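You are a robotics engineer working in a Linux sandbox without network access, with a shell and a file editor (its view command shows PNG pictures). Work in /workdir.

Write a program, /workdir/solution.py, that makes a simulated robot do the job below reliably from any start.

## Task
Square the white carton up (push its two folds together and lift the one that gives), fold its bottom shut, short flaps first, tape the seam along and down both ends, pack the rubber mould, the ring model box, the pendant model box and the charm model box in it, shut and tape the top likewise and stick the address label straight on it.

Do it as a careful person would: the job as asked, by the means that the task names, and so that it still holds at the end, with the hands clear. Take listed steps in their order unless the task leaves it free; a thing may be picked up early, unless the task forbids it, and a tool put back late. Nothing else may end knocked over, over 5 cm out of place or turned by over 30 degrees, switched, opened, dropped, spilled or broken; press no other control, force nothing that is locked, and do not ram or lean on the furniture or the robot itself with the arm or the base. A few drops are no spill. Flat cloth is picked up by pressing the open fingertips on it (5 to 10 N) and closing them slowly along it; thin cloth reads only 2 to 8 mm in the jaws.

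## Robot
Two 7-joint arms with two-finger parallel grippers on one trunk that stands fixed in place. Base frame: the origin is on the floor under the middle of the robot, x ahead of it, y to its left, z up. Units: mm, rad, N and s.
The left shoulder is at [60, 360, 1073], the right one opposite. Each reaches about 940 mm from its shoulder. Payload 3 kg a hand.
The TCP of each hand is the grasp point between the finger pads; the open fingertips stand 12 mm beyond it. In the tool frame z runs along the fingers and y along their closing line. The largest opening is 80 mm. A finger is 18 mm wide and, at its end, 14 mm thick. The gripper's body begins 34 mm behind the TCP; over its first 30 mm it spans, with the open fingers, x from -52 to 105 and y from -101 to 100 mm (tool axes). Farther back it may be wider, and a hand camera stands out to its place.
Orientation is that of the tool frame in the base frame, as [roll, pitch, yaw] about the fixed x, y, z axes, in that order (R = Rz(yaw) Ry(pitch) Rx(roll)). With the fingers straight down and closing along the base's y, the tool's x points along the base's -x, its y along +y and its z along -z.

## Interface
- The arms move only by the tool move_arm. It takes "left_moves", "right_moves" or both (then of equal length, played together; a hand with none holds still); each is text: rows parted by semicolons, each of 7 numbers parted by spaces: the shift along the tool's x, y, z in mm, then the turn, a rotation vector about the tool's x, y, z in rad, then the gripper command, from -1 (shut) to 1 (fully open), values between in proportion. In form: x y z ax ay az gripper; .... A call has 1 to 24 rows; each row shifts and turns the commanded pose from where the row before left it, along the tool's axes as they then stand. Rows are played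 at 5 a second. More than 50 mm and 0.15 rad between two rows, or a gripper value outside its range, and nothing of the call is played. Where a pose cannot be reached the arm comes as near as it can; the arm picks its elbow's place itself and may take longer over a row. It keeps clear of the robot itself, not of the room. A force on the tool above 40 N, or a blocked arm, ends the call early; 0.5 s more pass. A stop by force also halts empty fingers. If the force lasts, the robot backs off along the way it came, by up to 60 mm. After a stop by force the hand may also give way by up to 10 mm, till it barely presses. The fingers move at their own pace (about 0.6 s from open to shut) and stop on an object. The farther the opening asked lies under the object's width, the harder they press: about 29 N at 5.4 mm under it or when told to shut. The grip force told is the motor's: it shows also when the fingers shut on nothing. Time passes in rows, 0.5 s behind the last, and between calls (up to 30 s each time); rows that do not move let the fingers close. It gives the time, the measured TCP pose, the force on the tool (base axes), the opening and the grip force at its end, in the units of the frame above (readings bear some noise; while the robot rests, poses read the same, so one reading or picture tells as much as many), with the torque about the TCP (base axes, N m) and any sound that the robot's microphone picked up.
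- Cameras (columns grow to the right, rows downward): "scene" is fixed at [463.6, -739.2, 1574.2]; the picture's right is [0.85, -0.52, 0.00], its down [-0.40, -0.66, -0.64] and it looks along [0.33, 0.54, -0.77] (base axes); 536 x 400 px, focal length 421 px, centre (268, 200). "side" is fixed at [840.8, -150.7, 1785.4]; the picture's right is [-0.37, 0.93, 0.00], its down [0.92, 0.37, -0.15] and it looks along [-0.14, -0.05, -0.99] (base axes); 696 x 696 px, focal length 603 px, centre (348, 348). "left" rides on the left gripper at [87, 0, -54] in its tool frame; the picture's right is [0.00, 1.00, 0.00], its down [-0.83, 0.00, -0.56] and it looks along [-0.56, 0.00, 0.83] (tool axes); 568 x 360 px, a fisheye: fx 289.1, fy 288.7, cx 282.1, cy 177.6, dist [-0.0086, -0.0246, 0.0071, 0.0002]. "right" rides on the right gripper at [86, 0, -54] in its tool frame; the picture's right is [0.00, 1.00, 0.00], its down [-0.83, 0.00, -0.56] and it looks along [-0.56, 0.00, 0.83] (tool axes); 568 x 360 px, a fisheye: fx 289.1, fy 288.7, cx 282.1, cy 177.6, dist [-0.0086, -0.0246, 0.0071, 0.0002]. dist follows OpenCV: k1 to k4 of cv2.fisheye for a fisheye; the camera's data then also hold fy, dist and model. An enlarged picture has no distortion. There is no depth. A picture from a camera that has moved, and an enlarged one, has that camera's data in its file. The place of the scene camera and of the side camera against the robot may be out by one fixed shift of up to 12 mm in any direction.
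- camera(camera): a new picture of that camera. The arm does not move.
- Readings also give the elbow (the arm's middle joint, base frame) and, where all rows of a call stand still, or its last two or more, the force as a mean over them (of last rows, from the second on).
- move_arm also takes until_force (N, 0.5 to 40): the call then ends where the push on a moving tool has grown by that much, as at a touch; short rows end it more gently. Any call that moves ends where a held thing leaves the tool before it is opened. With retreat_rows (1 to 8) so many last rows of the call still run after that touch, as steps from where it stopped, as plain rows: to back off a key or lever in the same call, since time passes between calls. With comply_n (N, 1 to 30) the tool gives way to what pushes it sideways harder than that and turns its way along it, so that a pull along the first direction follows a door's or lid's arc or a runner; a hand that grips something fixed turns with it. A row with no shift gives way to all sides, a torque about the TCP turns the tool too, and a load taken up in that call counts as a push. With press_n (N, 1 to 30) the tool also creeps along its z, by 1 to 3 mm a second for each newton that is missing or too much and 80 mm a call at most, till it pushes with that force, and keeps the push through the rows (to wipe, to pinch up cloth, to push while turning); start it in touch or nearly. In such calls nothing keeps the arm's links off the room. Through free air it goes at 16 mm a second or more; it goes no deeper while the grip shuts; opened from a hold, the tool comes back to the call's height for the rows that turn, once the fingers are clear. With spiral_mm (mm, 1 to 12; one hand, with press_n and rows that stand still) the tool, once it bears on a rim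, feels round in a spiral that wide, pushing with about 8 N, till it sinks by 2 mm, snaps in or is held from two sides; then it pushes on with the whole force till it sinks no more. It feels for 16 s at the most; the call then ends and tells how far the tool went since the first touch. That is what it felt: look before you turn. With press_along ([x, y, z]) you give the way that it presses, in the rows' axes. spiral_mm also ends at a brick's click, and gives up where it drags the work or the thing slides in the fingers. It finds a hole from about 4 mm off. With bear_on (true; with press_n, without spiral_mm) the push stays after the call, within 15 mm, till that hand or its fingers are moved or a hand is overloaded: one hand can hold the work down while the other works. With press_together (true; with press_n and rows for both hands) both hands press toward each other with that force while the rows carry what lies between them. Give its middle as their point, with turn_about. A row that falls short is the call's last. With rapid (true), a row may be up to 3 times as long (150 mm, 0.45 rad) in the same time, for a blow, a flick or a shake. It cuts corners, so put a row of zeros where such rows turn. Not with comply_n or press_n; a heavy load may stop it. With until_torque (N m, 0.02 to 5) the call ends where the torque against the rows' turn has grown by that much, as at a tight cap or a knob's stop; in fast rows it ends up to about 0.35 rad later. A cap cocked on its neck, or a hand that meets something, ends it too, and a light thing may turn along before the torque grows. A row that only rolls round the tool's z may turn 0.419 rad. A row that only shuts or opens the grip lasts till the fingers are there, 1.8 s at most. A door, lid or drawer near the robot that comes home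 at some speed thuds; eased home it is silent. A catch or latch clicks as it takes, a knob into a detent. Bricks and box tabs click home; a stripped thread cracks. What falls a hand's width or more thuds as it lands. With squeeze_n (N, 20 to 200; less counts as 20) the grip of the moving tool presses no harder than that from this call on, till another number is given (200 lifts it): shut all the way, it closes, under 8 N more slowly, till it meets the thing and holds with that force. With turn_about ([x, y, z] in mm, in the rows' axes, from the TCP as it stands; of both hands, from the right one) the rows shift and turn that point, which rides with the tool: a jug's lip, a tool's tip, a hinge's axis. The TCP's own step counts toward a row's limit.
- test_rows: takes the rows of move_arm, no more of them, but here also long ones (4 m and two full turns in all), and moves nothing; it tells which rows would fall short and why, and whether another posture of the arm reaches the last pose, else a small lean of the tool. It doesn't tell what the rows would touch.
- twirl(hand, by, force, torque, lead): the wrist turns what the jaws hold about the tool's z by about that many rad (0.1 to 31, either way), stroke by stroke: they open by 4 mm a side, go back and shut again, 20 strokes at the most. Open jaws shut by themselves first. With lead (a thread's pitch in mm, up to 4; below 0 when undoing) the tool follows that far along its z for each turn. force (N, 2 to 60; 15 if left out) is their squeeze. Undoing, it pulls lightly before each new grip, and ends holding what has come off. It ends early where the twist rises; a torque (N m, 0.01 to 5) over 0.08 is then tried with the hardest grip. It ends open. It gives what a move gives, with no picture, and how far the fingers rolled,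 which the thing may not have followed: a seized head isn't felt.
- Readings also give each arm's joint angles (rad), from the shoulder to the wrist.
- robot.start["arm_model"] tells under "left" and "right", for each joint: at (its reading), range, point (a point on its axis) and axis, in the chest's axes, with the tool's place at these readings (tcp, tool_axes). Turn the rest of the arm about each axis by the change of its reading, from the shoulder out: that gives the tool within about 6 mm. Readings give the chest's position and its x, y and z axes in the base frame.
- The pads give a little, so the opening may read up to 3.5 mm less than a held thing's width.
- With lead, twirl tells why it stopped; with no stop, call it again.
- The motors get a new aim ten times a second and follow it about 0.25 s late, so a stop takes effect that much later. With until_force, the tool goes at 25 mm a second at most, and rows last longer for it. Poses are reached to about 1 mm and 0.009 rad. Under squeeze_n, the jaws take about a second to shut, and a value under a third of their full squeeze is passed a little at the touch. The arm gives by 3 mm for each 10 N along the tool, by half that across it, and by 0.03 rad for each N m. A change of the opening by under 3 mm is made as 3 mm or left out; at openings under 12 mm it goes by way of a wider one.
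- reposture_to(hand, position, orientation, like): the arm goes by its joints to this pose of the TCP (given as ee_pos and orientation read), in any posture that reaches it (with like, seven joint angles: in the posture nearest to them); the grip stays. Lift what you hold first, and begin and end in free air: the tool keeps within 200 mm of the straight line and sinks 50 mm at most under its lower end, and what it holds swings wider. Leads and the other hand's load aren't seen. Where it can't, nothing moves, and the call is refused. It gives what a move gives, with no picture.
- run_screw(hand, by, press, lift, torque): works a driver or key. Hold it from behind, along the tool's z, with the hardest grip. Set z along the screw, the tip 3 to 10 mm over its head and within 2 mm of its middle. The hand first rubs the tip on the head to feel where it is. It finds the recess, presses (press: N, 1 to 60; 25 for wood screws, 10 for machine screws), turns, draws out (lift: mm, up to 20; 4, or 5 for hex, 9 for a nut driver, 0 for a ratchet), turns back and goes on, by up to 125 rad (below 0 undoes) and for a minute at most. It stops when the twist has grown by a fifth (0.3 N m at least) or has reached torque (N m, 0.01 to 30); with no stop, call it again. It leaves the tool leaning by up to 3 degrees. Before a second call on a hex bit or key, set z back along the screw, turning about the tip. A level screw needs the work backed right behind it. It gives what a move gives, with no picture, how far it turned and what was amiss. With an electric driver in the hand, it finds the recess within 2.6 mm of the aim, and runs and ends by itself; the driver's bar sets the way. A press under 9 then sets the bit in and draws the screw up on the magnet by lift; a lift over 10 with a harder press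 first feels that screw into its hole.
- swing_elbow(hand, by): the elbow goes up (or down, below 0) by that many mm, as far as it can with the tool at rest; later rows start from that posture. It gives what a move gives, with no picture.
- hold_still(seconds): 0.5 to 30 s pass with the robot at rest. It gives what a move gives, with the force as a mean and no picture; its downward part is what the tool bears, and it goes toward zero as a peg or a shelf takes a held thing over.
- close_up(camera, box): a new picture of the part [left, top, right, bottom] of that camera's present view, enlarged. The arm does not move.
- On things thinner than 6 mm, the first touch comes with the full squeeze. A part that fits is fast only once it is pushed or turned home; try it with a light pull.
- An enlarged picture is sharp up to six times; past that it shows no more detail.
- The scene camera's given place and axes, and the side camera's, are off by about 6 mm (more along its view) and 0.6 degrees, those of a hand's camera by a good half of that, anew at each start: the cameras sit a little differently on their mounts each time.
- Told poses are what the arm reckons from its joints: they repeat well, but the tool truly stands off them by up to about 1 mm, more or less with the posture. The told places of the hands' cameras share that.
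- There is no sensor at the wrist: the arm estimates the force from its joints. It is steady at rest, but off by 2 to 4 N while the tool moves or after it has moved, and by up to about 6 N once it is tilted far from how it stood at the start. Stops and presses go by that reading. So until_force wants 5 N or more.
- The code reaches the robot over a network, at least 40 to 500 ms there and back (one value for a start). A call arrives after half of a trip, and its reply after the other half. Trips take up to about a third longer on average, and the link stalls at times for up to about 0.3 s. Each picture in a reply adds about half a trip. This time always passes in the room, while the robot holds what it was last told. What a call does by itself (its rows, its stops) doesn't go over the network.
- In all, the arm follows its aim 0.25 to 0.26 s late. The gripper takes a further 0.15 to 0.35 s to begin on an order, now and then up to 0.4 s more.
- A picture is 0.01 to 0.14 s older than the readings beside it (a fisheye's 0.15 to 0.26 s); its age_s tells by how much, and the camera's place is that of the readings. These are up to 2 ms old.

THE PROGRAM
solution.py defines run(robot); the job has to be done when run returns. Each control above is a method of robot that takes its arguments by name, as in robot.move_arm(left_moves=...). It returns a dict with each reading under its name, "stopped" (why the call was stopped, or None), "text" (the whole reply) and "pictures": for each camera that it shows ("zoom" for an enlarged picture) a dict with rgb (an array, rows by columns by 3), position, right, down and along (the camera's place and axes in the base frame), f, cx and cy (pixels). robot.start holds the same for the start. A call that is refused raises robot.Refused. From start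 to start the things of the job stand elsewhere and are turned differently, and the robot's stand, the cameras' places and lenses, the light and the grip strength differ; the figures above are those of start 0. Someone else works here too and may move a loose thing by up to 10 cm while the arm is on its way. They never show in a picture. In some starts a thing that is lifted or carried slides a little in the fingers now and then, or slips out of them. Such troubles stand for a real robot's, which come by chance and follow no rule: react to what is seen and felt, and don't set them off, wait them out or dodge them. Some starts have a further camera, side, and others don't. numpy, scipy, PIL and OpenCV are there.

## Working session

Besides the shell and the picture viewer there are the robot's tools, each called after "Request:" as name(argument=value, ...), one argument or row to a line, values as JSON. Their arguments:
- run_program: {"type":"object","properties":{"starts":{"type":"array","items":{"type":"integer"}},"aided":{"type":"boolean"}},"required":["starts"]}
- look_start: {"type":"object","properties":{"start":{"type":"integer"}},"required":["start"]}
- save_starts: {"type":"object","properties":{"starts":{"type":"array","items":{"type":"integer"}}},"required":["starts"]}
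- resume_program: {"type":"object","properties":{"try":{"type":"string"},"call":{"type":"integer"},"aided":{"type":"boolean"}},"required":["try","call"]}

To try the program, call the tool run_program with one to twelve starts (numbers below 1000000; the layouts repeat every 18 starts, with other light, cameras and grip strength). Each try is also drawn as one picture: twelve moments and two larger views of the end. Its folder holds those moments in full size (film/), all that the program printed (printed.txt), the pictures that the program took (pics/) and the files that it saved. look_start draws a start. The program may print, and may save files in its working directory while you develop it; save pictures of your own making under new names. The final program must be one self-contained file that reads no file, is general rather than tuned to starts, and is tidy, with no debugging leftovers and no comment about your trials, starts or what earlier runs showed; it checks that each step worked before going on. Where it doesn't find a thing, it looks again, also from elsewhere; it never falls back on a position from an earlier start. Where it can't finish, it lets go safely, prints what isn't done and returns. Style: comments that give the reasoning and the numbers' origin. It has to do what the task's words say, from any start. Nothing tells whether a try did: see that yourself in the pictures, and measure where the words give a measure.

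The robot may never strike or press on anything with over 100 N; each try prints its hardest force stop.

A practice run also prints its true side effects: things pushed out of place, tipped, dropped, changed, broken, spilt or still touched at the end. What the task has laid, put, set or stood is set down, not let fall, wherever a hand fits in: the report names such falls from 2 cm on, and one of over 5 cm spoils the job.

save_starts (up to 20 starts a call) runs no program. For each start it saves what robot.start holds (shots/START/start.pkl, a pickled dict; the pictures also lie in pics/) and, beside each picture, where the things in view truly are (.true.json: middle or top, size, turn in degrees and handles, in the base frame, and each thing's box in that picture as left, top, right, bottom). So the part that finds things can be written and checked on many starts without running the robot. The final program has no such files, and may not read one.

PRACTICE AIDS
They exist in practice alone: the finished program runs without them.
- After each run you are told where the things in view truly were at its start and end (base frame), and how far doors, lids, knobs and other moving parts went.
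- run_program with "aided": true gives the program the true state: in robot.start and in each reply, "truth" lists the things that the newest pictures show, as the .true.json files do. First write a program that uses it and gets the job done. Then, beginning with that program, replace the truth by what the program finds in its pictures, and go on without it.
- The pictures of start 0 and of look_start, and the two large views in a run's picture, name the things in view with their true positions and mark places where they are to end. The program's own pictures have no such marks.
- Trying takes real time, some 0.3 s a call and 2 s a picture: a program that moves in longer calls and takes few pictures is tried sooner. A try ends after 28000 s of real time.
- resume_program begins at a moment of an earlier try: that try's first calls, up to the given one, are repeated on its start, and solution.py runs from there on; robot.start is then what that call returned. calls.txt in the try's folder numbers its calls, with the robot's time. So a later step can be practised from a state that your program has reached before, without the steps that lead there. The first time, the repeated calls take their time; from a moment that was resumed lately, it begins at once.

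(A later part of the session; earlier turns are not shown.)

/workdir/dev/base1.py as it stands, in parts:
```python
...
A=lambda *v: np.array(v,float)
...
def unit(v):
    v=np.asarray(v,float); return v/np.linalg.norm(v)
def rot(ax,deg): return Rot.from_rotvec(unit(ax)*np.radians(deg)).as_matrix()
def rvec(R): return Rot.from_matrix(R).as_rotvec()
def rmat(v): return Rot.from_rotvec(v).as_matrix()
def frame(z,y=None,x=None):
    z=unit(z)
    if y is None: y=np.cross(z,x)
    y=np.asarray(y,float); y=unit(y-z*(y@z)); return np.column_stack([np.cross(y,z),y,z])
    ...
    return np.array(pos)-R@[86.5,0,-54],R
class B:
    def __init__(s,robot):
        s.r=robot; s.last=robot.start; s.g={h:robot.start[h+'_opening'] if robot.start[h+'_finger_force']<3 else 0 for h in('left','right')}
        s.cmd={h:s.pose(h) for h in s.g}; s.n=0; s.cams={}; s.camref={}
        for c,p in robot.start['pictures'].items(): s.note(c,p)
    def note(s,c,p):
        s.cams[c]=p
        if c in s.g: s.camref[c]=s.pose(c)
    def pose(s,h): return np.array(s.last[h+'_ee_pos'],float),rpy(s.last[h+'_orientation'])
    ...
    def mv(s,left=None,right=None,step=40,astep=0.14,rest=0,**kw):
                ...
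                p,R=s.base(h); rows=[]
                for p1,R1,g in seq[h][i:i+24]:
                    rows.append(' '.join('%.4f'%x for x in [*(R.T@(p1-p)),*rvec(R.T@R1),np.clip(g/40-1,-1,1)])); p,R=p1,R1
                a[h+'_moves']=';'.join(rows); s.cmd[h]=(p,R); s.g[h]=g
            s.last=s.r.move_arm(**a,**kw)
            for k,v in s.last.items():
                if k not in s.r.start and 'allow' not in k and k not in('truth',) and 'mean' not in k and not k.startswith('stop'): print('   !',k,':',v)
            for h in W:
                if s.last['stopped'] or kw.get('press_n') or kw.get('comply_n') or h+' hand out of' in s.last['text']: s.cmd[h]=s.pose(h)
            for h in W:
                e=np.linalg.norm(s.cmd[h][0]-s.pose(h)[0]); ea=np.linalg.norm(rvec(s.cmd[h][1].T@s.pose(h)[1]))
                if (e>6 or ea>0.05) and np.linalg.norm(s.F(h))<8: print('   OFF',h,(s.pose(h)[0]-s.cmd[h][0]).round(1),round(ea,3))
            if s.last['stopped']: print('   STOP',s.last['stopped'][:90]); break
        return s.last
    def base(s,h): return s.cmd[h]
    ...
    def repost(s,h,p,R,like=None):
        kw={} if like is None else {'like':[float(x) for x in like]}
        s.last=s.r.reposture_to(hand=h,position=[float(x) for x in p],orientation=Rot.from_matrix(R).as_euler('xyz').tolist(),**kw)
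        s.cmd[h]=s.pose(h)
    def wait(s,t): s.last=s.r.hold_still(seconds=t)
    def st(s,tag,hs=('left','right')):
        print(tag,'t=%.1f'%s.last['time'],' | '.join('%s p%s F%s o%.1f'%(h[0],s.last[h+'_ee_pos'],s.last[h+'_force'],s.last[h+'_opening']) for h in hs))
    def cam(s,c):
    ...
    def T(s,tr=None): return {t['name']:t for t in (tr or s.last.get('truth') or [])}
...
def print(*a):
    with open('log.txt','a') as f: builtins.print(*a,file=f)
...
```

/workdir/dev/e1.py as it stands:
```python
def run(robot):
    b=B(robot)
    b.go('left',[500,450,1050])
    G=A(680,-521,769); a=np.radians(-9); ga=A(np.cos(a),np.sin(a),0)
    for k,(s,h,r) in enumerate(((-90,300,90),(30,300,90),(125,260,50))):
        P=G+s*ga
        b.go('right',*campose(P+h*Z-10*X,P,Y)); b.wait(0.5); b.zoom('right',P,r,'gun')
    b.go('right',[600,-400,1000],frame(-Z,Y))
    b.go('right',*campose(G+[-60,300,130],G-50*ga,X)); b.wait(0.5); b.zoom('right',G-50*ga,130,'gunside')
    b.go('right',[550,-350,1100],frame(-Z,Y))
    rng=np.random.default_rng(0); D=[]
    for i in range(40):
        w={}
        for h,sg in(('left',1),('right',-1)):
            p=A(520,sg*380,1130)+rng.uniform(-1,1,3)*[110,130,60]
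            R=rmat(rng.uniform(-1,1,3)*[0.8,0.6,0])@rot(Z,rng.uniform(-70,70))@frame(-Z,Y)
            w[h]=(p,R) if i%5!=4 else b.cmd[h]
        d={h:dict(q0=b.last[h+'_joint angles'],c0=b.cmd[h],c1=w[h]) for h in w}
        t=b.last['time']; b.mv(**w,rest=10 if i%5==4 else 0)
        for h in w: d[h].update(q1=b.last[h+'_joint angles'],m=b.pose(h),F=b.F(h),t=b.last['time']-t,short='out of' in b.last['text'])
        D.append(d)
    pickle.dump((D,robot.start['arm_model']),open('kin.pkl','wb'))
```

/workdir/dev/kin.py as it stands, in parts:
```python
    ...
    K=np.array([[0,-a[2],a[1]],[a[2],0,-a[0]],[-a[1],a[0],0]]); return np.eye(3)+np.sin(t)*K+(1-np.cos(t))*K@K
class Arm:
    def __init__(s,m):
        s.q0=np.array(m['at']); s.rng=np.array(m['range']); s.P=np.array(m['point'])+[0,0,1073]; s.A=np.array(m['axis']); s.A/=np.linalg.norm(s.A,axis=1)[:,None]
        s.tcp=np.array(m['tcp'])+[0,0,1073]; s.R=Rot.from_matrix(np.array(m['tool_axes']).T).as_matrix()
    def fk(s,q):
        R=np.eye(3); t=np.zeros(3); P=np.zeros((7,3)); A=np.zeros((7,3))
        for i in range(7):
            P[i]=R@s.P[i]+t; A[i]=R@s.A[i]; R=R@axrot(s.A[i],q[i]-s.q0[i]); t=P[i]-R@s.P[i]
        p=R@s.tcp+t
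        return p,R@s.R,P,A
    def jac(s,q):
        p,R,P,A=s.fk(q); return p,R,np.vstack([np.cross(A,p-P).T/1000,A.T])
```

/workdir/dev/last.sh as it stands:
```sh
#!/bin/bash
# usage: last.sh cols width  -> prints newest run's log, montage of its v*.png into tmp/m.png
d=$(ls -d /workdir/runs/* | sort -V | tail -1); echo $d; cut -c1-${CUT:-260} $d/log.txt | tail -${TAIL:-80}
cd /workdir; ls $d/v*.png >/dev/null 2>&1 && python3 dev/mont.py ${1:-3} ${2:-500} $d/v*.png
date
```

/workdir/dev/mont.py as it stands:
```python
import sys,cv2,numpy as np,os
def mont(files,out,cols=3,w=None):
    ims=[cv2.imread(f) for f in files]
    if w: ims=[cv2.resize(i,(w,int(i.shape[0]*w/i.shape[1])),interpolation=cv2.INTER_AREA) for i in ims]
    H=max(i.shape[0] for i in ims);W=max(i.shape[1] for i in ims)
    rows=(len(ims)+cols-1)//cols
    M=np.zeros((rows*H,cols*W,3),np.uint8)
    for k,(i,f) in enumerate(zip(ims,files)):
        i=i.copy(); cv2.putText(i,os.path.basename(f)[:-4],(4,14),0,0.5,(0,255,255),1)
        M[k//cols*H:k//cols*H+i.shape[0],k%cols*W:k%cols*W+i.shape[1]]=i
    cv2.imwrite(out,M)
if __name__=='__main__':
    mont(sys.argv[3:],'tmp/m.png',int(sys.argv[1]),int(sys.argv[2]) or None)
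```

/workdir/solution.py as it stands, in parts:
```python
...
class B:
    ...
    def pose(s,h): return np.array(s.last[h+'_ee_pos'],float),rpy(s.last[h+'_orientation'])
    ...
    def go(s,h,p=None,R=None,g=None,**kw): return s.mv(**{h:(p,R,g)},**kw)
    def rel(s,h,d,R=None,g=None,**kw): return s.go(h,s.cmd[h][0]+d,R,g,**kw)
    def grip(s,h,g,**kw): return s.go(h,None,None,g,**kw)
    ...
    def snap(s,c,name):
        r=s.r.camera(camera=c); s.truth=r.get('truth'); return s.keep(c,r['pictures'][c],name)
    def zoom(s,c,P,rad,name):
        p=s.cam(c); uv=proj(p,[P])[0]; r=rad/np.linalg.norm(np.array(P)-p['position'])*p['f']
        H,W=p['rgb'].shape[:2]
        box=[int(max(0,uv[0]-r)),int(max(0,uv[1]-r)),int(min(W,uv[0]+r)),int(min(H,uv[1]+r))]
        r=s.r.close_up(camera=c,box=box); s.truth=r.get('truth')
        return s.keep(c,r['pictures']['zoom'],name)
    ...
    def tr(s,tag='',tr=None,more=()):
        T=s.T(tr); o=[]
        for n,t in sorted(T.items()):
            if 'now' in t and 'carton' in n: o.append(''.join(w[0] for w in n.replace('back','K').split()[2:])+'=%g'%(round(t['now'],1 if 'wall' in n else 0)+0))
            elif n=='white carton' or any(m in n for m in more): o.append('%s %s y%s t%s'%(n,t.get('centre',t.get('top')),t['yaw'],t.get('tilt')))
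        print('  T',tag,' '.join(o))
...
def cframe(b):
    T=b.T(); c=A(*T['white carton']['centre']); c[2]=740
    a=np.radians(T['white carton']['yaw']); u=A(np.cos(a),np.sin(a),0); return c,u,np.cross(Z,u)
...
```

```bash
cd /workdir; python3 - <<'E'
s=open('dev/base1.py').read()
kin='''
class Arm:
    def __init__(s,start,h):
        m=start['arm_model'][h]; o=np.array(start['chest position']); C=np.array(start['chest axes']).T
        s.q0=np.array(m['at']); s.lo,s.hi=np.array(m['range']).T; s.P=np.array(m['point'])@C.T+o
        s.A=np.array([unit(C@a) for a in m['axis']]); s.K=np.array([np.cross(np.eye(3),a) for a in s.A]); s.KK=s.K@s.K
        s.tcp=C@m['tcp']+o; s.R=Rot.from_matrix(C@np.array(m['tool_axes']).T).as_matrix(); s.side=np.sign(s.P[0,1])
    def fk(s,Q):
        Q=np.atleast_2d(Q); n=len(Q); R=np.tile(np.eye(3),(n,1,1)); t=np.zeros((n,3)); P=np.empty((n,7,3)); Ax=np.empty((n,7,3))
        for i in range(7):
            P[:,i]=R@s.P[i]+t; Ax[:,i]=R@s.A[i]; a=(Q[:,i]-s.q0[i])[:,None,None]
            R=R@(np.eye(3)+np.sin(a)*s.K[i]+(1-np.cos(a))*s.KK[i]); t=P[:,i]-R@s.P[i]
        return R@s.tcp+t,R@s.R,P,Ax
    def track(s,Q,p,R,it):
        for _ in range(it):
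            p1,R1,P,Ax=s.fk(Q)
            e=np.hstack([(p-p1)/1000,Rot.from_matrix(R@R1.transpose(0,2,1)).as_rotvec()*0.3])
            J=np.concatenate([np.cross(Ax,p1[:,None]-P)/1000,Ax*0.3],2)
            d=(J@np.linalg.solve(J.transpose(0,2,1)@J+1e-5*np.eye(6),e[:,:,None]))[:,:,0]
            Q=Q+d*np.minimum(1,0.4/(np.abs(d).max(1,keepdims=True)+1e-9))
        return Q,np.linalg.norm(e,axis=1)*1000,P,J
    def margin(s,Q,err,P,J):
        m=np.minimum(Q-s.lo,s.hi-Q); m[:,3]=np.minimum((s.hi[3]-Q[:,3])*1.5,Q[:,3]-0.6)
        sv=np.linalg.svd(J,compute_uv=False)[:,-1]
        M=np.column_stack([m,sv*8-0.1,(P[:,3,2]-900)/300,(P[:,3,1]*s.side-120)/300,(P[:,5,2]-820)/200,np.where(err>3,-1,9)])
        return M
    def rate(s,Q,path,full=False):
        M=9
        for p,R in path:
            Q,err,P,J=s.track(Q,p,R,3); M=np.minimum(M,s.margin(Q,err,P,J))
        return (M if full else M.min(1)),Q
    def postures(s,p,R,n=48):
        Q=np.random.default_rng(1).uniform([-1.5,-0.8,-1.5,1,-2.5,0,-3.4],[1.5,1.4,1.5,2.8,2.5,3,1.9],(n,7))
        Q,err,P,J=s.track(Q,p,R,30); mid=(s.lo+s.hi)/2; Q=mid+(Q-mid+np.pi)%(2*np.pi)-np.pi
        return Q[s.margin(Q,err,P,J).min(1)>-0.2]
    def plan(s,path,q=None,n=64):
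        path=dense(path); Q=s.postures(*path[0],n)
        if q is not None: Q=np.vstack([Q,s.track(np.array([q]),*path[0],30)[0]])
        if not len(Q): return -9,None,None
        M,_=s.rate(Q,path,True); m=M.min(1)
        sc=np.minimum(m,0.5)+0.1*np.minimum(M,0.8).mean(1)-(0 if q is None else 0.04*np.linalg.norm(Q-q,axis=1))
        k=np.argmax(sc); return m[k],Q[k],M[k].argmin()
def dense(path,step=50,astep=0.2):
    out=[(np.array(path[0][0],float),path[0][1])]
    for w in path[1:]:
        p0,R0=out[-1]; p=np.array(w[0],float); rv=rvec(R0.T@w[1]); n=int(max(np.linalg.norm(p-p0)/step,np.linalg.norm(rv)/astep))+1
        out+=[(p0+(p-p0)*i/n,R0@rmat(rv*i/n)) for i in range(1,n+1)]
    return out
class B:'''
s=s.replace('class B:',kin[1:],1)
s=s.replace("s.n=0; s.cams={}","s.n=0; s.arm={h:Arm(ARM if 'arm_model' not in robot.start else robot.start,h) for h in s.g}; s.cams={}")
s=s.replace("    def wait(s,t)","""    def q(s,h): return np.array(s.last[h+'_joint angles'])
    def to(s,h,path):
        m,q,k=s.arm[h].plan(path,s.q(h)); print('  plan',h,round(m,2),k,None if q is None else q.round(2)); t=s.last['time']
        s.repost(h,*path[0][:2],like=q); print('   got',s.q(h).round(2),'%.1fs'%(s.last['time']-t),s.last['stopped'] or '')
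    def wait(s,t)""")
s=s.replace("            if s.last['stopped']: print('   STOP',s.last['stopped'][:90]); break","            if s.last['stopped']: print('   STOP',s.last['stopped'][:90]); break\n            if ' hand out of' in s.last['text']: break")
s=s.replace("if s.last['stopped'] or kw.get('press_n') or kw.get('comply_n') or","if s.last['stopped'] or (i+24>=N and (kw.get('press_n') or kw.get('comply_n'))) or")
s=s.replace("'%s p%s F%s o%.1f'%(h[0],s.last[h+'_ee_pos'],s.last[h+'_force'],s.last[h+'_opening'])","'%s p%s F%s M%s o%.1f'%(h[0],s.last[h+'_ee_pos'],s.last[h+'_force'],s.last[h+'_moment'],s.last[h+'_opening'])")
s+="\nnp.set_printoptions(suppress=True,linewidth=200)\n"
import pickle
st=pickle.load(open('shots/13/start.pkl','rb'))
s+='ARM='+repr({k:st[k] for k in('arm_model','chest position','chest axes')})+'\n'
open('dev/base2.py','w').write(s)
E
cat > tmp/k2.py <<'E'
import sys; sys.path.insert(0,'dev')
from base2 import *
from builtins import print
arm=Arm(ARM,'right')
def gunpose(roller,t,el,a,flip,back=190):
    # t: travel dir; el: angle of gun x from straight down toward travel (deg)
    gx=-Z*np.cos(np.radians(el))+t*np.sin(np.radians(el)); gz=np.cross(Z,t); gy=np.cross(gz,gx)
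    tz=gx*np.sin(np.radians(a))-gz*np.cos(np.radians(a))
    return roller-back*gx+31*gy,frame(tz,y=gy*flip)
t0=time.time()
for a in(0,40):
  for flip in(1,-1):
    for yaw in range(0,360,30):
        o=[]
        for c in([500,-150],[600,-150],[700,-150]):
            t=rot(Z,yaw)@X; c=A(*c,840)
            path=[gunpose(c+t*s+Z*z,t,el,a,flip) for s,z,el in((-150,50,30),(-117,-45,30),(-117,12,25),(105,12,-20),(117,-40,-50),(117,-75,-50),(117,-75,-25),(170,20,-25))]
            m,q,k=arm.plan(path); o.append('%5.2f(%s)'%(m,k))
        print(a,flip,yaw,*o)
print(time.time()-t0)
E
python3 tmp/k2.py
```

```text
0 1 0 -1.00(11) -1.00(11) -1.00(11)
0 1 30  0.22(9) -1.00(11) -1.00(11)
0 1 60 -1.08(4)  0.09(3)  0.03(3)
0 1 90 -0.18(4) -0.35(4) -0.44(4)
0 1 120 -0.47(4) -0.52(4) -0.32(4)
0 1 150 -0.12(4)  0.23(7)  0.29(3)
0 1 180 -0.20(3) -9.00(None) -9.00(None)
0 1 210  0.08(3) -9.00(None) -9.00(None)
0 1 240 -9.00(None) -9.00(None) -9.00(None)
0 1 270 -9.00(None) -9.00(None) -9.00(None)
0 1 300 -1.00(11) -9.00(None) -9.00(None)
0 1 330 -1.00(11) -1.00(11) -1.00(11)
0 -1 0 -1.00(11) -1.00(11) -1.13(5)
0 -1 30 -0.29(9) -1.00(11) -1.00(11)
0 -1 60 -1.00(11) -0.38(4) -0.45(4)
0 -1 90 -0.17(4) -0.36(4) -0.48(4)
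0 -1 120 -0.41(4) -0.53(1) -0.51(6)
0 -1 150 -0.36(6) -0.16(4)  0.05(6)
0 -1 180 -0.23(3) -9.00(None) -9.00(None)
0 -1 210  0.09(3) -9.00(None) -9.00(None)
0 -1 240 -9.00(None) -9.00(None) -9.00(None)
0 -1 270 -9.00(None) -9.00(None) -9.00(None)
0 -1 300 -1.00(11) -9.00(None) -9.00(None)
0 -1 330 -1.00(11) -1.00(11) -1.00(11)
40 1 0 -1.00(11) -1.00(11) -1.00(11)
40 1 30 -1.07(3) -1.00(11) -1.00(11)
40 1 60 -0.11(3) -1.00(11) -1.00(11)
40 1 90  0.13(1)  0.10(7)  0.24(7)
40 1 120 -0.12(1)  0.15(7)  0.15(7)
40 1 150  0.16(4) -0.05(9) -9.00(None)
40 1 180 -0.41(3) -9.00(None) -9.00(None)
40 1 210 -9.00(None) -9.00(None) -9.00(None)
40 1 240 -9.00(None) -9.00(None) -9.00(None)
40 1 270 -9.00(None) -9.00(None) -9.00(None)
40 1 300  0.11(3) -9.00(None) -9.00(None)
40 1 330 -1.00(11) -1.00(11) -1.00(11)
40 -1 0 -1.00(11) -1.00(11) -1.00(11)
40 -1 30 -1.36(5) -1.00(11) -1.00(11)
40 -1 60 -1.17(5) -1.00(11) -1.00(11)
40 -1 90 -0.03(9)  0.15(7)  0.17(7)
40 -1 120 -0.03(9) -0.23(1) -0.16(1)
40 -1 150  0.16(4) -0.01(1) -9.00(None)
40 -1 180 -0.38(3) -9.00(None) -9.00(None)
40 -1 210 -9.00(None) -9.00(None) -9.00(None)
40 -1 240 -9.00(None) -9.00(None) -9.00(None)
40 -1 270 -9.00(None) -9.00(None) -9.00(None)
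40 -1 300 -0.01(3) -9.00(None) -9.00(None)
40 -1 330 -1.00(11) -1.00(11) -1.00(11)
4.618448734283447
```

```bash
cd /workdir; cat >> dev/base2.py <<'E'
def gunpose(roller,t,el,a,flip,back=190,up=0):
    gx=-Z*np.cos(np.radians(el))+t*np.sin(np.radians(el)); gz=np.cross(Z,t); gy=np.cross(gz,gx)
    tz=gx*np.sin(np.radians(a))-gz*np.cos(np.radians(a))
    return roller-back*gx+31*gy+up*gz,frame(tz,y=gy*flip)
E
cat > dev/e1.py <<'E'
def run(robot):
    b=B(robot); b.snap('scene','s'); c=A(541,-111,740); u=rot(Z,-96)@X; v=np.cross(Z,u)
    G=A(680,-521,769); Rg=rot(Z,-9); gx,gy,gz=Rg.T; a=45
    R=frame(gx*np.sin(np.radians(a))-gz*np.cos(np.radians(a)),y=gy); p=G+Rg@[141.5-205,-19.5,0]
    b.to('right',[(p+120*Z,R),(p,R)]); b.go('right',p,R,60); b.grip('right',0); b.st('grip',['right'])
    b.snap('right','held')
    b.rel('right',150*Z,step=20); b.wait(1); b.st('lift',['right']); b.snap('right','lift'); b.tr('',b.truth,['gun'])
    t=-u; gp=lambda s,z,el: gunpose(c+u*s+Z*z,t,el,a,1,205)
    b.to('right',[gp(200,120,0),gp(200,25,0),gp(50,25,0),gp(0,100,-50)]); b.wait(1); b.st('over',['right']); b.snap('right','over'); b.tr('',b.truth,['gun'])
    b.go('left',c-90*u+60*Z,rot(v,-30)@frame(-Z,x=-u),0); b.rel('left',-60*Z,until_force=8); b.rel('left',-3*Z); b.st('hold')
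    b.go('right',*gp(200,45,0)); b.go('right',*gp(200,0,0),until_force=8); b.st('touch',['right']); b.snap('right','touch'); b.tr('',b.truth,['gun','tape'])
    for i in range(4):
        b.rel('right',t*25,step=10); b.st('roll',['right'])
    b.snap('right','rolled'); b.zoom('scene',c+150*u,150,'rolled'); print([x for x in b.truth if 'tape' in x['name']])
    for i in range(3):
        b.rel('right',t*10+20*Z,step=10); b.st('up',['right'])
    b.snap('right','up'); b.zoom('scene',c+150*u,150,'up'); print([x for x in b.truth if 'tape' in x['name']])
E
cat dev/base2.py dev/e1.py > solution.py
```

```text
(no output)
```

Request:
run_program(
  starts=[13],
  aided=true,
)

```text
start 13: the program ran to its end; ended at 41 s after 28 calls; force stops 1, the hardest at 78 N; side effects: pc gun is still touched; picture: runs/017_start13/film.png
truly, at the start (base frame, mm): white carton middle [541.0, -111.0, 742.0], turned -96.0 degrees; rubber mould middle [510.0, 80.0, 750.0], turned 19.0 degrees; white carton inside top [500.0, -107.0, 818.0], turned -96.0 degrees; ring model box middle [417.0, 76.0, 758.0], turned 2.0 degrees; pendant model box middle [506.0, 281.0, 755.0], turned 59.0 degrees; charm model box middle [623.0, 258.0, 755.0], turned -105.0 degrees; address label middle [719.0, 113.0, 815.0], turned -61.0 degrees; white carton left wall middle [544.0, -81.0, 748.0], turned to 2.0 degrees (shut 90.0, open 0.0); white carton back wall middle [526.0, -261.0, 751.0], turned to 178.0 degrees (shut 90.0, open 0.0); white carton front top flap middle [627.0, -120.0, 742.0], turned to 0.0 degrees (shut 90.0, open 0.0); white carton left top flap middle [626.0, -90.0, 748.0], turned to 0.0 degrees (shut 90.0, open 0.0); white carton back top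 flap middle [612.0, -269.0, 751.0], turned to 0.0 degrees (shut 90.0, open 0.0); white carton front bottom flap middle [456.0, -103.0, 742.0], turned to 0.0 degrees (shut 90.0, open 0.0); white carton left bottom flap middle [462.0, -73.0, 748.0], turned to 0.0 degrees (shut 90.0, open 0.0); white carton back bottom flap middle [440.0, -252.0, 751.0], turned to 0.0 degrees (shut 90.0, open 0.0); white carton right wall middle [523.0, -291.0, 744.0], turned to 2.0 degrees (shut 90.0, open 0.0)
truly, at the end (base frame, mm): white carton middle [476.0, -120.0, 742.0], turned -97.0 degrees; rubber mould middle [510.0, 80.0, 750.0], turned 19.0 degrees; white carton inside top [435.0, -116.0, 818.0], turned -97.0 degrees; ring model box middle [417.0, 76.0, 758.0], turned 2.0 degrees; pendant model box middle [506.0, 281.0, 755.0], turned 59.0 degrees; charm model box middle [623.0, 258.0, 755.0], turned -105.0 degrees; address label middle [719.0, 113.0, 815.0], turned -61.0 degrees; white carton left top flap middle [562.0, -100.0, 748.0], turned to 0.4 degrees (shut 90.0, open 0.0); red tape gun middle [510.0, -229.0, 961.0], turned 176.0 degrees; white carton left wall middle [480.0, -91.0, 748.0], turned to 2.0 degrees (shut 90.0, open 0.0); white carton front top flap middle [562.0, -130.0, 742.0], turned to 0.0 degrees (shut 90.0, open 0.0); white carton left bottom flap middle [398.0, -81.0, 748.0], turned to 0.0 degrees (shut 90.0, open 0.0); white carton front bottom flap middle [391.0, -110.0, 742.0], turned to 0.0 degrees (shut 90.0, open 0.0); label feeder middle [741.0, 125.0, 777.0], turned -61.0 degrees; white carton back top flap middle [545.0, -279.0, 751.0], turned to 0.4 degrees (shut 90.0, open 0.0); white carton back wall middle [459.0, -269.0, 751.0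], turned to 178.0 degrees (shut 90.0, open 0.0)
truly, parts that move: white carton left wall turns from 90 (shut) to 0 (open) degrees: 2 at the start, 2 to 2 on the way, 2 at the end; white carton back wall turns from 90 (shut) to 0 (open) degrees: 178 at the start, 178 to 178 on the way, 178 at the end; white carton front top flap turns from 90 (shut) to 0 (open) degrees: 0 at the start, 0 to 0.1 on the way, 0 at the end; white carton left top flap turns from 90 (shut) to 0 (open) degrees: 0 at the start, 0 to 0.4 on the way, 0.4 at the end; white carton back top flap turns from 90 (shut) to 0 (open) degrees: 0 at the start, 0 to 0.4 on the way, 0.4 at the end; white carton front bottom flap turns from 90 (shut) to 0 (open) degrees: 0 at the start, 0 to 0 on the way, 0 at the end; white carton left bottom flap turns from 90 (shut) to 0 (open) degrees: 0 at the start, 0 to 0 on the way, 0 at the end; white carton back bottom flap turns from 90 (shut) to 0 (open) degrees: 0 at the start, 0 to 0 on the way, 0 at the end
```

```bash
cd /workdir; dev/last.sh 3 500
```

```text
/workdir/runs/017_start13
  plan right 0.28 4 [ 0.76  0.57 -0.99  2.26  2.29  0.42 -1.99]
   got [ 0.76  0.57 -1.    2.26  2.28  0.44 -1.98] 4.3s 
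   STOP stopped in row 3 (right hand): the force on the tool passed its limit at 78 N (the reading
grip t=7.0 r p[614.1, -529.8, 772.3] F[1.0, 0.9, 0.2] M[0.1, 0.11, -0.15] o22.0
lift t=11.1 r p[613.3, -529.4, 921.9] F[0.7, -0.2, -3.3] M[0.01, 0.32, -0.04] o22.0
  T  red tape gun [680.0, -523.0, 919.0] y-9.0 t0 white carton [541.0, -111.0, 742.0] y-96.0 t0 Kbf=0 Ktf=0 Kw=178 lbf=0 rbf=0 rtf=0 rw=2
  plan right 0.44 3 [-2.    1.03  2.04  2.73 -1.73  0.84 -1.86]
   got [-2.    1.03  2.04  2.73 -1.74  0.84 -1.85] 7.6s 
over t=20.3 r p[516.8, -340.6, 1065.3] F[1.0, 0.0, -5.5] M[0.11, -0.33, -0.08] o22.0
  T  red tape gun [496.0, -356.0, 1005.0] y173.0 t68 white carton [476.0, -119.0, 742.0] y-96.0 t0 Kbf=0 Ktf=0 Kw=178 ftf=0 ltf=0 rbf=0 rtf=0 rw=2
   STOP stopped in row 2 (left hand): the force on the tool changed by as much as was asked; the c
hold t=27.3 l p[550.4, -22.0, 759.8] F[0.3, 2.2, 10.6] M[0.05, 0.24, -0.17] o0.0 | r p[516.7, -340.6, 1065.4] F[1.3, 0.1, -4.7] M[0.08, -0.32, 0.03] o22.0
   STOP stopped in row 2 (right hand): the force on the tool changed by as much as was asked; the 
touch t=30.6 r p[517.2, -341.2, 960.9] F[0.8, 0.3, -3.6] M[0.16, -0.14, -0.04] o22.0
  T  red tape gun [496.0, -357.0, 901.0] y176.0 t68 white carton [476.0, -120.0, 742.0] y-96.0 t0 Ktf=0 fbf=0 ftf=0 lbf=0 ltf=0 lw=2 rtf=0 rw=2
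roll t=32.1 r p[519.1, -317.4, 960.9] F[-0.8, 0.1, -3.8] M[0.01, -0.41, 0.03] o22.0
roll t=33.3 r p[522.4, -292.4, 961.3] F[-0.1, 0.3, -3.2] M[0.04, -0.33, -0.05] o22.0
roll t=34.6 r p[524.7, -267.4, 961.0] F[-0.1, 0.5, -3.9] M[-0.04, -0.34, -0.03] o22.0
roll t=35.9 r p[527.5, -242.9, 960.9] F[0.0, -0.1, -2.4] M[0.14, -0.19, -0.03] o22.0
[{'name': 'red tape gun', 'centre': [506.0, -259.0, 901.0], 'size': [307.0, 125.0, 58.0], 'yaw': 175.0, 'tilt': 68, 'foot_top_z': [747.0, 1054.0], 'handles': [[543.0, -244.0, 987.0]]}]
up t=37.5 r p[528.7, -232.3, 980.5] F[0.4, 1.0, -3.5] M[0.06, -0.24, -0.12] o22.0
up t=38.8 r p[529.7, -222.5, 1001.4] F[0.6, 1.5, -4.0] M[-0.01, -0.27, -0.14] o22.0
up t=40.0 r p[531.5, -212.4, 1021.2] F[1.5, 0.8, -3.6] M[0.05, -0.2, 0.02] o22.0
[{'name': 'red tape gun', 'centre': [510.0, -229.0, 961.0], 'size': [307.0, 125.0, 58.0], 'yaw': 176.0, 'tilt': 68, 'foot_top_z': [807.0, 1115.0], 'handles': [[547.0, -214.0, 1047.0]]}]
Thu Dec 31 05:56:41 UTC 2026
```

View /workdir/tmp/m.png

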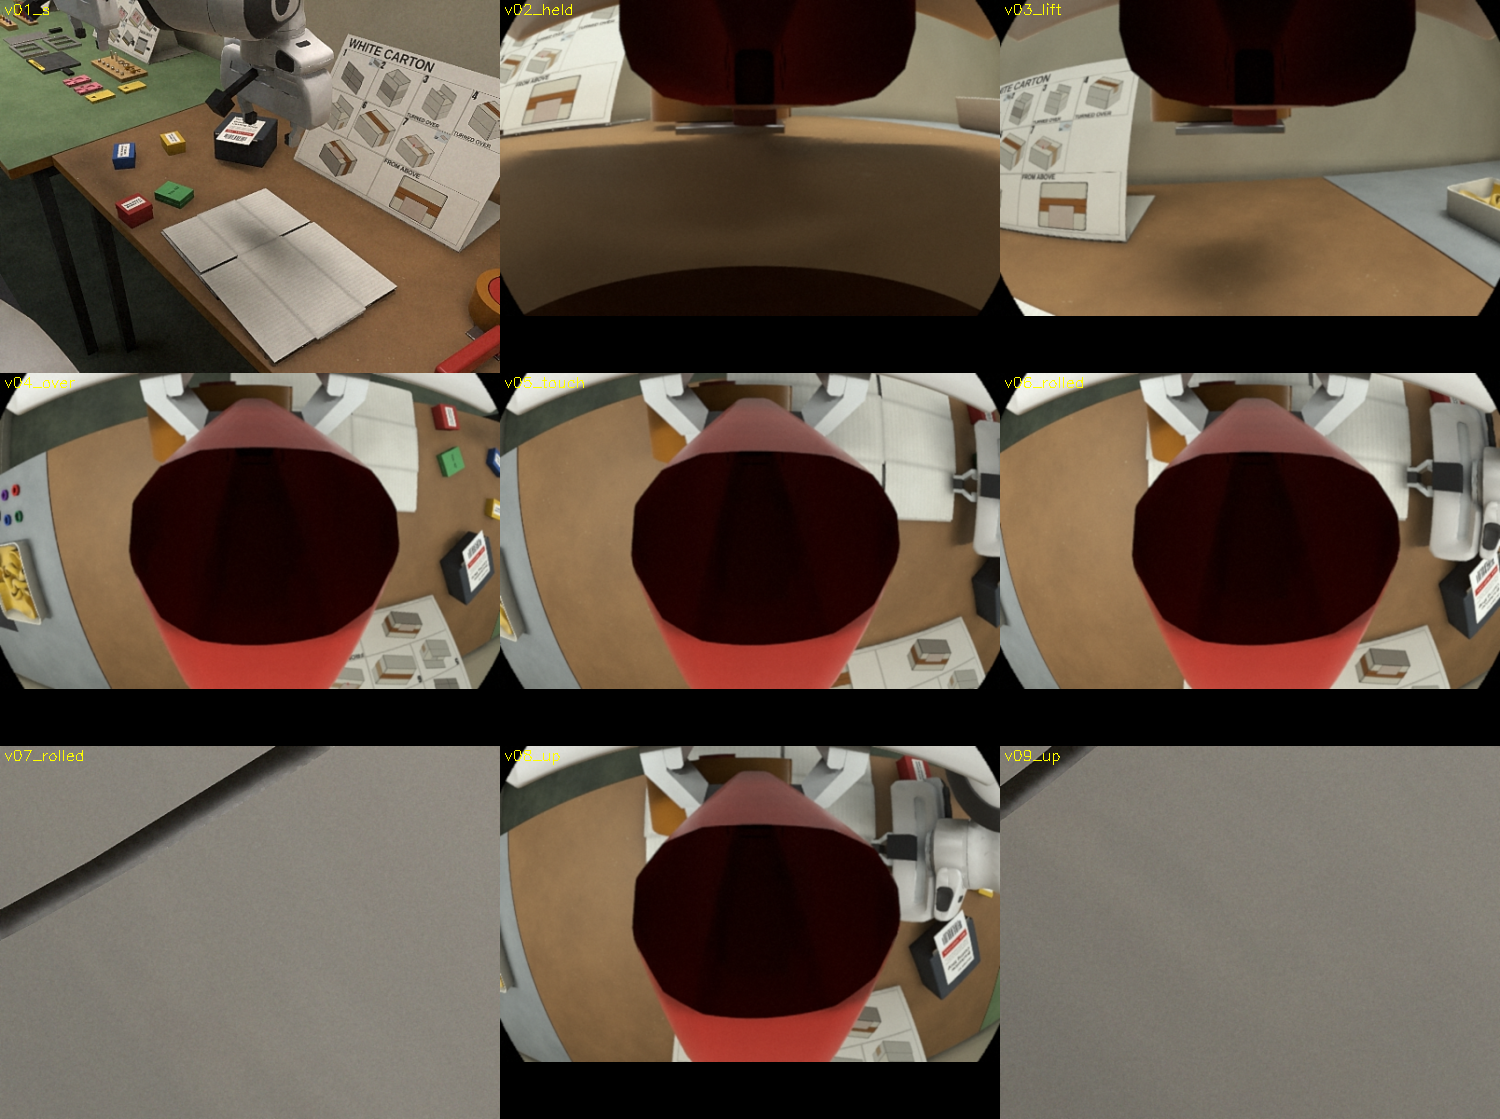

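```bash
cd /workdir
cat > tmp/k2.py <<'E'
import sys; sys.path.insert(0,'dev')
from base2 import *
from builtins import print
arm=Arm(ARM,'right')
t0=time.time()
C=[(x,y) for y in(-350,-200,-50) for x in(480,580,680)]
print('     ',*['%8s'%('%d,%d'%c) for c in C])
for a in(20,):
  for flip in(-1,):
    for yaw in list(range(0,211,15))+[300,315,330,345]:
        o=[]
        for c in C:
            t=rot(Z,yaw)@X; c=A(*c,840)
            path=[gunpose(c+t*s+Z*z,t,el,a,flip,182) for s,z,el in((-150,50,30),(-117,-45,30),(-117,12,25),(105,12,-20),(117,-40,-50),(117,-75,-50),(117,-75,-25),(170,20,-25))]
            m,q,k=arm.plan(path,n=100); o.append('%5.2f(%s)'%(m,k) if m>-0.3 else '    .   ')
        print('%5d'%yaw,*o)
print(time.time()-t0)
E
python3 tmp/k2.py
```

```text
      480,-350 580,-350 680,-350 480,-200 580,-200 680,-200  480,-50  580,-50  680,-50
    0 -0.27(9)     .        .        .        .        .        .        .        .   
   15     .        .        .    -0.24(9)     .        .        .        .        .   
   30     .        .        .        .        .        .        .        .        .   
   45     .        .    -0.21(4)     .        .        .        .        .        .   
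   60 -0.22(4) -0.17(4) -0.18(4)     .    -0.28(4) -0.26(4)     .        .        .   
   75 -0.01(4)  0.02(1)  0.02(4)     .    -0.20(4) -0.16(4)     .    -0.27(4)     .   
   90  0.05(3)  0.16(4)  0.15(1)  0.03(1) -0.02(4)  0.02(1) -0.29(4) -0.19(4) -0.13(4)
  105 -0.02(4)  0.00(5) -0.08(5)  0.14(4)  0.15(4)  0.17(4) -0.03(4) -0.02(1)  0.01(1)
  120 -0.22(4) -0.29(4)     .    -0.18(4)  0.05(5) -0.14(1)  0.12(1)  0.17(4)  0.13(5)
  135     .    -0.26(6) -0.20(4) -0.25(4)     .        .     0.14(4) -0.08(5) -0.18(1)
  150     .    -0.12(1)     .        .    -0.27(6) -0.05(4) -0.24(9)     .        .   
  165     .    -0.16(3)     .        .    -0.14(3)     .        .    -0.24(4)     .   
  180 -0.14(3)     .        .        .        .        .    -0.18(6)     .        .   
  195  0.27(3)     .        .    -0.17(3)     .        .    -0.13(3)     .        .   
  210  0.11(3)     .        .     0.01(3)     .        .        .        .        .   
  300     .        .        .        .        .        .        .        .        .   
  315     .        .        .        .        .        .        .        .        .   
  330 -0.26(9)     .        .        .        .        .        .        .        .   
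  345 -0.25(9)     .        .        .        .        .        .        .        .   
7.56969690322876
```

```bash
cd /workdir; cat > dev/e1.py <<'E'
def run(robot):
    b=B(robot)
    G=A(680,-521,769); Rg=rot(Z,-9); gx,gy,gz=Rg.T; a=18
    R=frame(gx*np.sin(np.radians(a))-gz*np.cos(np.radians(a)),y=-gy); p=G+Rg@[141.5-184,-19.5,0]
    t=Y; g0=gunpose(A(530,-310,860),t,0,a,-1,184)
    b.to('right',[(p+120*Z,R),(p,R),(p+250*Z,R),g0,(g0[0]-100*Z,g0[1])]); b.go('right',p+15*Z,R,60); b.go('right',p-6*Z,until_force=6); b.st('at',['right']); up=b.pose('right')[0][2]-769
    b.grip('right',0); b.st('grip',['right'])
    b.snap('right','held')
    b.rel('right',250*Z,step=20); b.wait(1); b.st('lift',['right']); b.snap('scene','lift'); b.tr('',b.truth,['gun']); b.last['truth']=b.truth; c,u,v=cframe(b)
    t=-u; gp=lambda s,z,el: gunpose(c+u*s+Z*z,t,el,a,-1,184,up)
    b.go('right',*gp(200,120,0)); b.wait(1); b.st('over',['right']); print(b.q('right'))
    b.go('left',c-90*u+160*Z,rot(v,-50)@frame(-Z,x=-u),50); b.rel('left',-110*Z); b.rel('left',-60*Z,until_force=8); b.rel('left',-4*Z); b.st('hold'); b.snap('left','over'); b.tr('',b.truth,['gun'])
    b.go('right',*gp(200,45,0)); b.go('right',*gp(200,0,0),until_force=8); b.st('touch',['right']); b.rel('right',-4*Z); b.st('press',['right']); b.snap('left','touch'); b.tr('',b.truth,['gun','tape'])
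    for i in range(4):
        b.rel('right',t*25,step=10); b.st('roll',['right'])
    b.zoom('left',c+150*u+50*Z,150,'rolled'); print([x for x in b.truth if 'tape' in x['name']])
    for i in range(3):
        b.rel('right',t*10+20*Z,step=10); b.st('up',['right'])
    b.zoom('left',c+150*u+50*Z,150,'up'); b.snap('scene','up'); b.snap('side','up'); print([x for x in b.truth if 'tape' in x['name']])
E
cat dev/base2.py dev/e1.py > solution.py
```

```text
(no output)
```

Request:
run_program(
  starts=[13],
  aided=true,
)

```text
start 13: the program ran to its end; ended at 42 s after 30 calls; force stops 0; side effects: pc gun is still touched; picture: runs/018_start13/film.png
truly, at the start (base frame, mm): white carton middle [541.0, -111.0, 742.0], turned -96.0 degrees; rubber mould middle [510.0, 80.0, 750.0], turned 19.0 degrees; white carton inside top [500.0, -107.0, 818.0], turned -96.0 degrees; ring model box middle [417.0, 76.0, 758.0], turned 2.0 degrees; pendant model box middle [506.0, 281.0, 755.0], turned 59.0 degrees; charm model box middle [623.0, 258.0, 755.0], turned -105.0 degrees; address label middle [719.0, 113.0, 815.0], turned -61.0 degrees; white carton left wall middle [544.0, -81.0, 748.0], turned to 2.0 degrees (shut 90.0, open 0.0); white carton back wall middle [526.0, -261.0, 751.0], turned to 178.0 degrees (shut 90.0, open 0.0); white carton front top flap middle [627.0, -120.0, 742.0], turned to 0.0 degrees (shut 90.0, open 0.0); white carton left top flap middle [626.0, -90.0, 748.0], turned to 0.0 degrees (shut 90.0, open 0.0); white carton back top flap middle [612.0, -269.0, 751.0], turned to 0.0 degrees (shut 90.0, open 0.0); white carton front bottom flap middle [456.0, -103.0, 742.0], turned to 0.0 degrees (shut 90.0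, open 0.0); white carton left bottom flap middle [462.0, -73.0, 748.0], turned to 0.0 degrees (shut 90.0, open 0.0); white carton back bottom flap middle [440.0, -252.0, 751.0], turned to 0.0 degrees (shut 90.0, open 0.0); white carton right wall middle [523.0, -291.0, 744.0], turned to 2.0 degrees (shut 90.0, open 0.0)
truly, at the end (base frame, mm): white carton middle [541.0, -111.0, 742.0], turned -96.0 degrees; rubber mould middle [510.0, 80.0, 750.0], turned 19.0 degrees; white carton inside top [500.0, -107.0, 818.0], turned -96.0 degrees; ring model box middle [417.0, 76.0, 758.0], turned 2.0 degrees; pendant model box middle [506.0, 281.0, 755.0], turned 59.0 degrees; charm model box middle [623.0, 258.0, 755.0], turned -105.0 degrees; address label middle [719.0, 113.0, 815.0], turned -61.0 degrees; white carton left wall middle [544.0, -81.0, 748.0], turned to 2.0 degrees (shut 90.0, open 0.0); red tape gun middle [527.0, -229.0, 984.0], turned -176.0 degrees; white carton left top flap middle [626.0, -90.0, 748.0], turned to 0.0 degrees (shut 90.0, open 0.0); white carton left bottom flap middle [462.0, -73.0, 748.0], turned to 0.0 degrees (shut 90.0, open 0.0); white carton front top flap middle [627.0, -120.0, 742.0], turned to 0.0 degrees (shut 90.0, open 0.0); white carton front bottom flap middle [456.0, -103.0, 742.0], turned to 0.0 degrees (shut 90.0, open 0.0); white carton back wall middle [526.0, -261.0, 751.0], turned to 178.0 degrees (shut 90.0, open 0.0); label feeder middle [741.0, 125.0, 777.0], turned -61.0 degrees; white carton back top flap middle [612.0, -269.0, 751.0], turned to 0.0 degrees (shut 90.0, open 0.0)
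truly, parts that move: white carton left wall turns from 90 (shut) to 0 (open) degrees: 2 at the start, 2 to 2 on the way, 2 at the end; white carton back wall turns from 90 (shut) to 0 (open) degrees: 178 at the start, 178 to 178 on the way, 178 at the end; white carton front top flap turns from 90 (shut) to 0 (open) degrees: 0 at the start, 0 to 0 on the way, 0 at the end; white carton left top flap turns from 90 (shut) to 0 (open) degrees: 0 at the start, 0 to 0 on the way, 0 at the end; white carton back top flap turns from 90 (shut) to 0 (open) degrees: 0 at the start, 0 to 0 on the way, 0 at the end; white carton front bottom flap turns from 90 (shut) to 0 (open) degrees: 0 at the start, 0 to 0 on the way, 0 at the end; white carton left bottom flap turns from 90 (shut) to 0 (open) degrees: 0 at the start, 0 to 0 on the way, 0 at the end; white carton back bottom flap turns from 90 (shut) to 0 (open) degrees: 0 at the start, 0 to 0 on the way, 0 at the end
```

```bash
cd /workdir; dev/last.sh 3 500
```

```text
/workdir/runs/018_start13
  plan right -0.32 4 [-0.84  0.4   0.51  2.24 -0.43  0.27 -2.98]
   got [-0.87  0.4   0.53  2.23 -0.46  0.27 -2.96] 5.4s 
at t=8.1 r p[634.5, -534.2, 763.1] F[-0.3, 0.2, 2.1] M[0.03, -0.09, -0.15] o60.0
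grip t=9.6 r p[634.7, -533.6, 762.9] F[-1.2, 0.4, 2.7] M[0.09, -0.33, -0.03] o22.0
lift t=14.7 r p[634.5, -533.4, 1012.8] F[-0.5, 0.8, -4.0] M[-0.12, 0.09, -0.02] o22.0
  T  red tape gun [680.0, -523.0, 1019.0] y-9.0 t0 white carton [541.0, -111.0, 742.0] y-96.0 t0 Kbf=0 Ktf=0 Kw=178 lbf=0 rbf=0 rtf=0 rw=2
over t=21.8 r p[522.2, -342.2, 1044.5] F[0.5, 1.3, -5.2] M[0.13, -0.39, -0.03] o22.0
[-1.026 -0.965  1.311  2.719  2.85   0.454 -1.955]
   STOP stopped in row 1 (left hand): the force on the tool changed by as much as was asked; the c
hold t=28.8 l p[551.0, -22.1, 780.3] F[1.0, 1.4, 9.1] M[0.56, 0.33, -0.08] o50.0 | r p[522.1, -342.1, 1044.5] F[1.2, 1.4, -4.6] M[0.16, -0.23, -0.01] o22.0
  T  red tape gun [514.0, -358.0, 1001.0] y-154.0 t90 white carton [541.0, -111.0, 742.0] y-96.0 t0 Ktf=0 Kw=178 fbf=0 ftf=0 lbf=0 ltf=0 lw=2
   ! right hand out of reach, approached as far as the arm can : row 1 (row 1: joint 2, 5 at its end (1 is at the shoulder); short by 24.0 mm and 0.017 rad)
touch t=31.3 r p[522.1, -341.2, 970.9] F[1.0, 0.5, -3.7] M[0.22, -0.2, 0.09] o22.0
press t=32.1 r p[522.2, -341.3, 968.3] F[0.1, 0.5, -3.5] M[0.12, -0.21, 0.16] o22.0
  T  red tape gun [513.0, -357.0, 925.0] y-176.0 t89 white carton [541.0, -111.0, 742.0] y-96.0 t0 Kw=178 fbf=0 ftf=0 lbf=0 ltf=0 lw=2 rtf=0 rw=2
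roll t=33.5 r p[524.5, -316.6, 967.7] F[0.8, 0.8, -3.5] M[0.28, -0.2, 0.11] o22.0
roll t=34.8 r p[527.7, -291.3, 968.1] F[0.4, 0.4, -3.6] M[0.18, -0.24, 0.12] o22.0
roll t=36.0 r p[530.1, -267.7, 968.0] F[0.0, -0.2, -3.1] M[0.21, -0.16, 0.14] o22.0
roll t=37.3 r p[532.3, -242.4, 968.4] F[0.3, 0.9, -3.5] M[0.15, -0.27, 0.04] o22.0
[{'name': 'red tape gun', 'centre': [523.0, -258.0, 925.0], 'size': [307.0, 125.0, 58.0], 'yaw': -176.0, 'tilt': 89, 'foot_top_z': [770.0, 1079.0], 'handles': [[527.0, -241.0, 1018.0]]}]
up t=38.8 r p[534.1, -232.5, 987.8] F[0.5, 1.7, -3.8] M[0.14, -0.2, -0.05] o22.0
up t=40.1 r p[535.4, -223.0, 1007.3] F[2.1, 1.1, -3.9] M[0.21, -0.15, 0.04] o22.0
up t=41.4 r p[536.3, -212.9, 1027.3] F[1.6, 0.9, -3.9] M[0.18, -0.17, 0.02] o22.0
[{'name': 'red tape gun', 'centre': [527.0, -229.0, 984.0], 'size': [307.0, 125.0, 58.0], 'yaw': -176.0, 'tilt': 89, 'foot_top_z': [830.0, 1139.0], 'handles': [[531.0, -212.0, 1078.0]]}]
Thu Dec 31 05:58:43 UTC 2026
```

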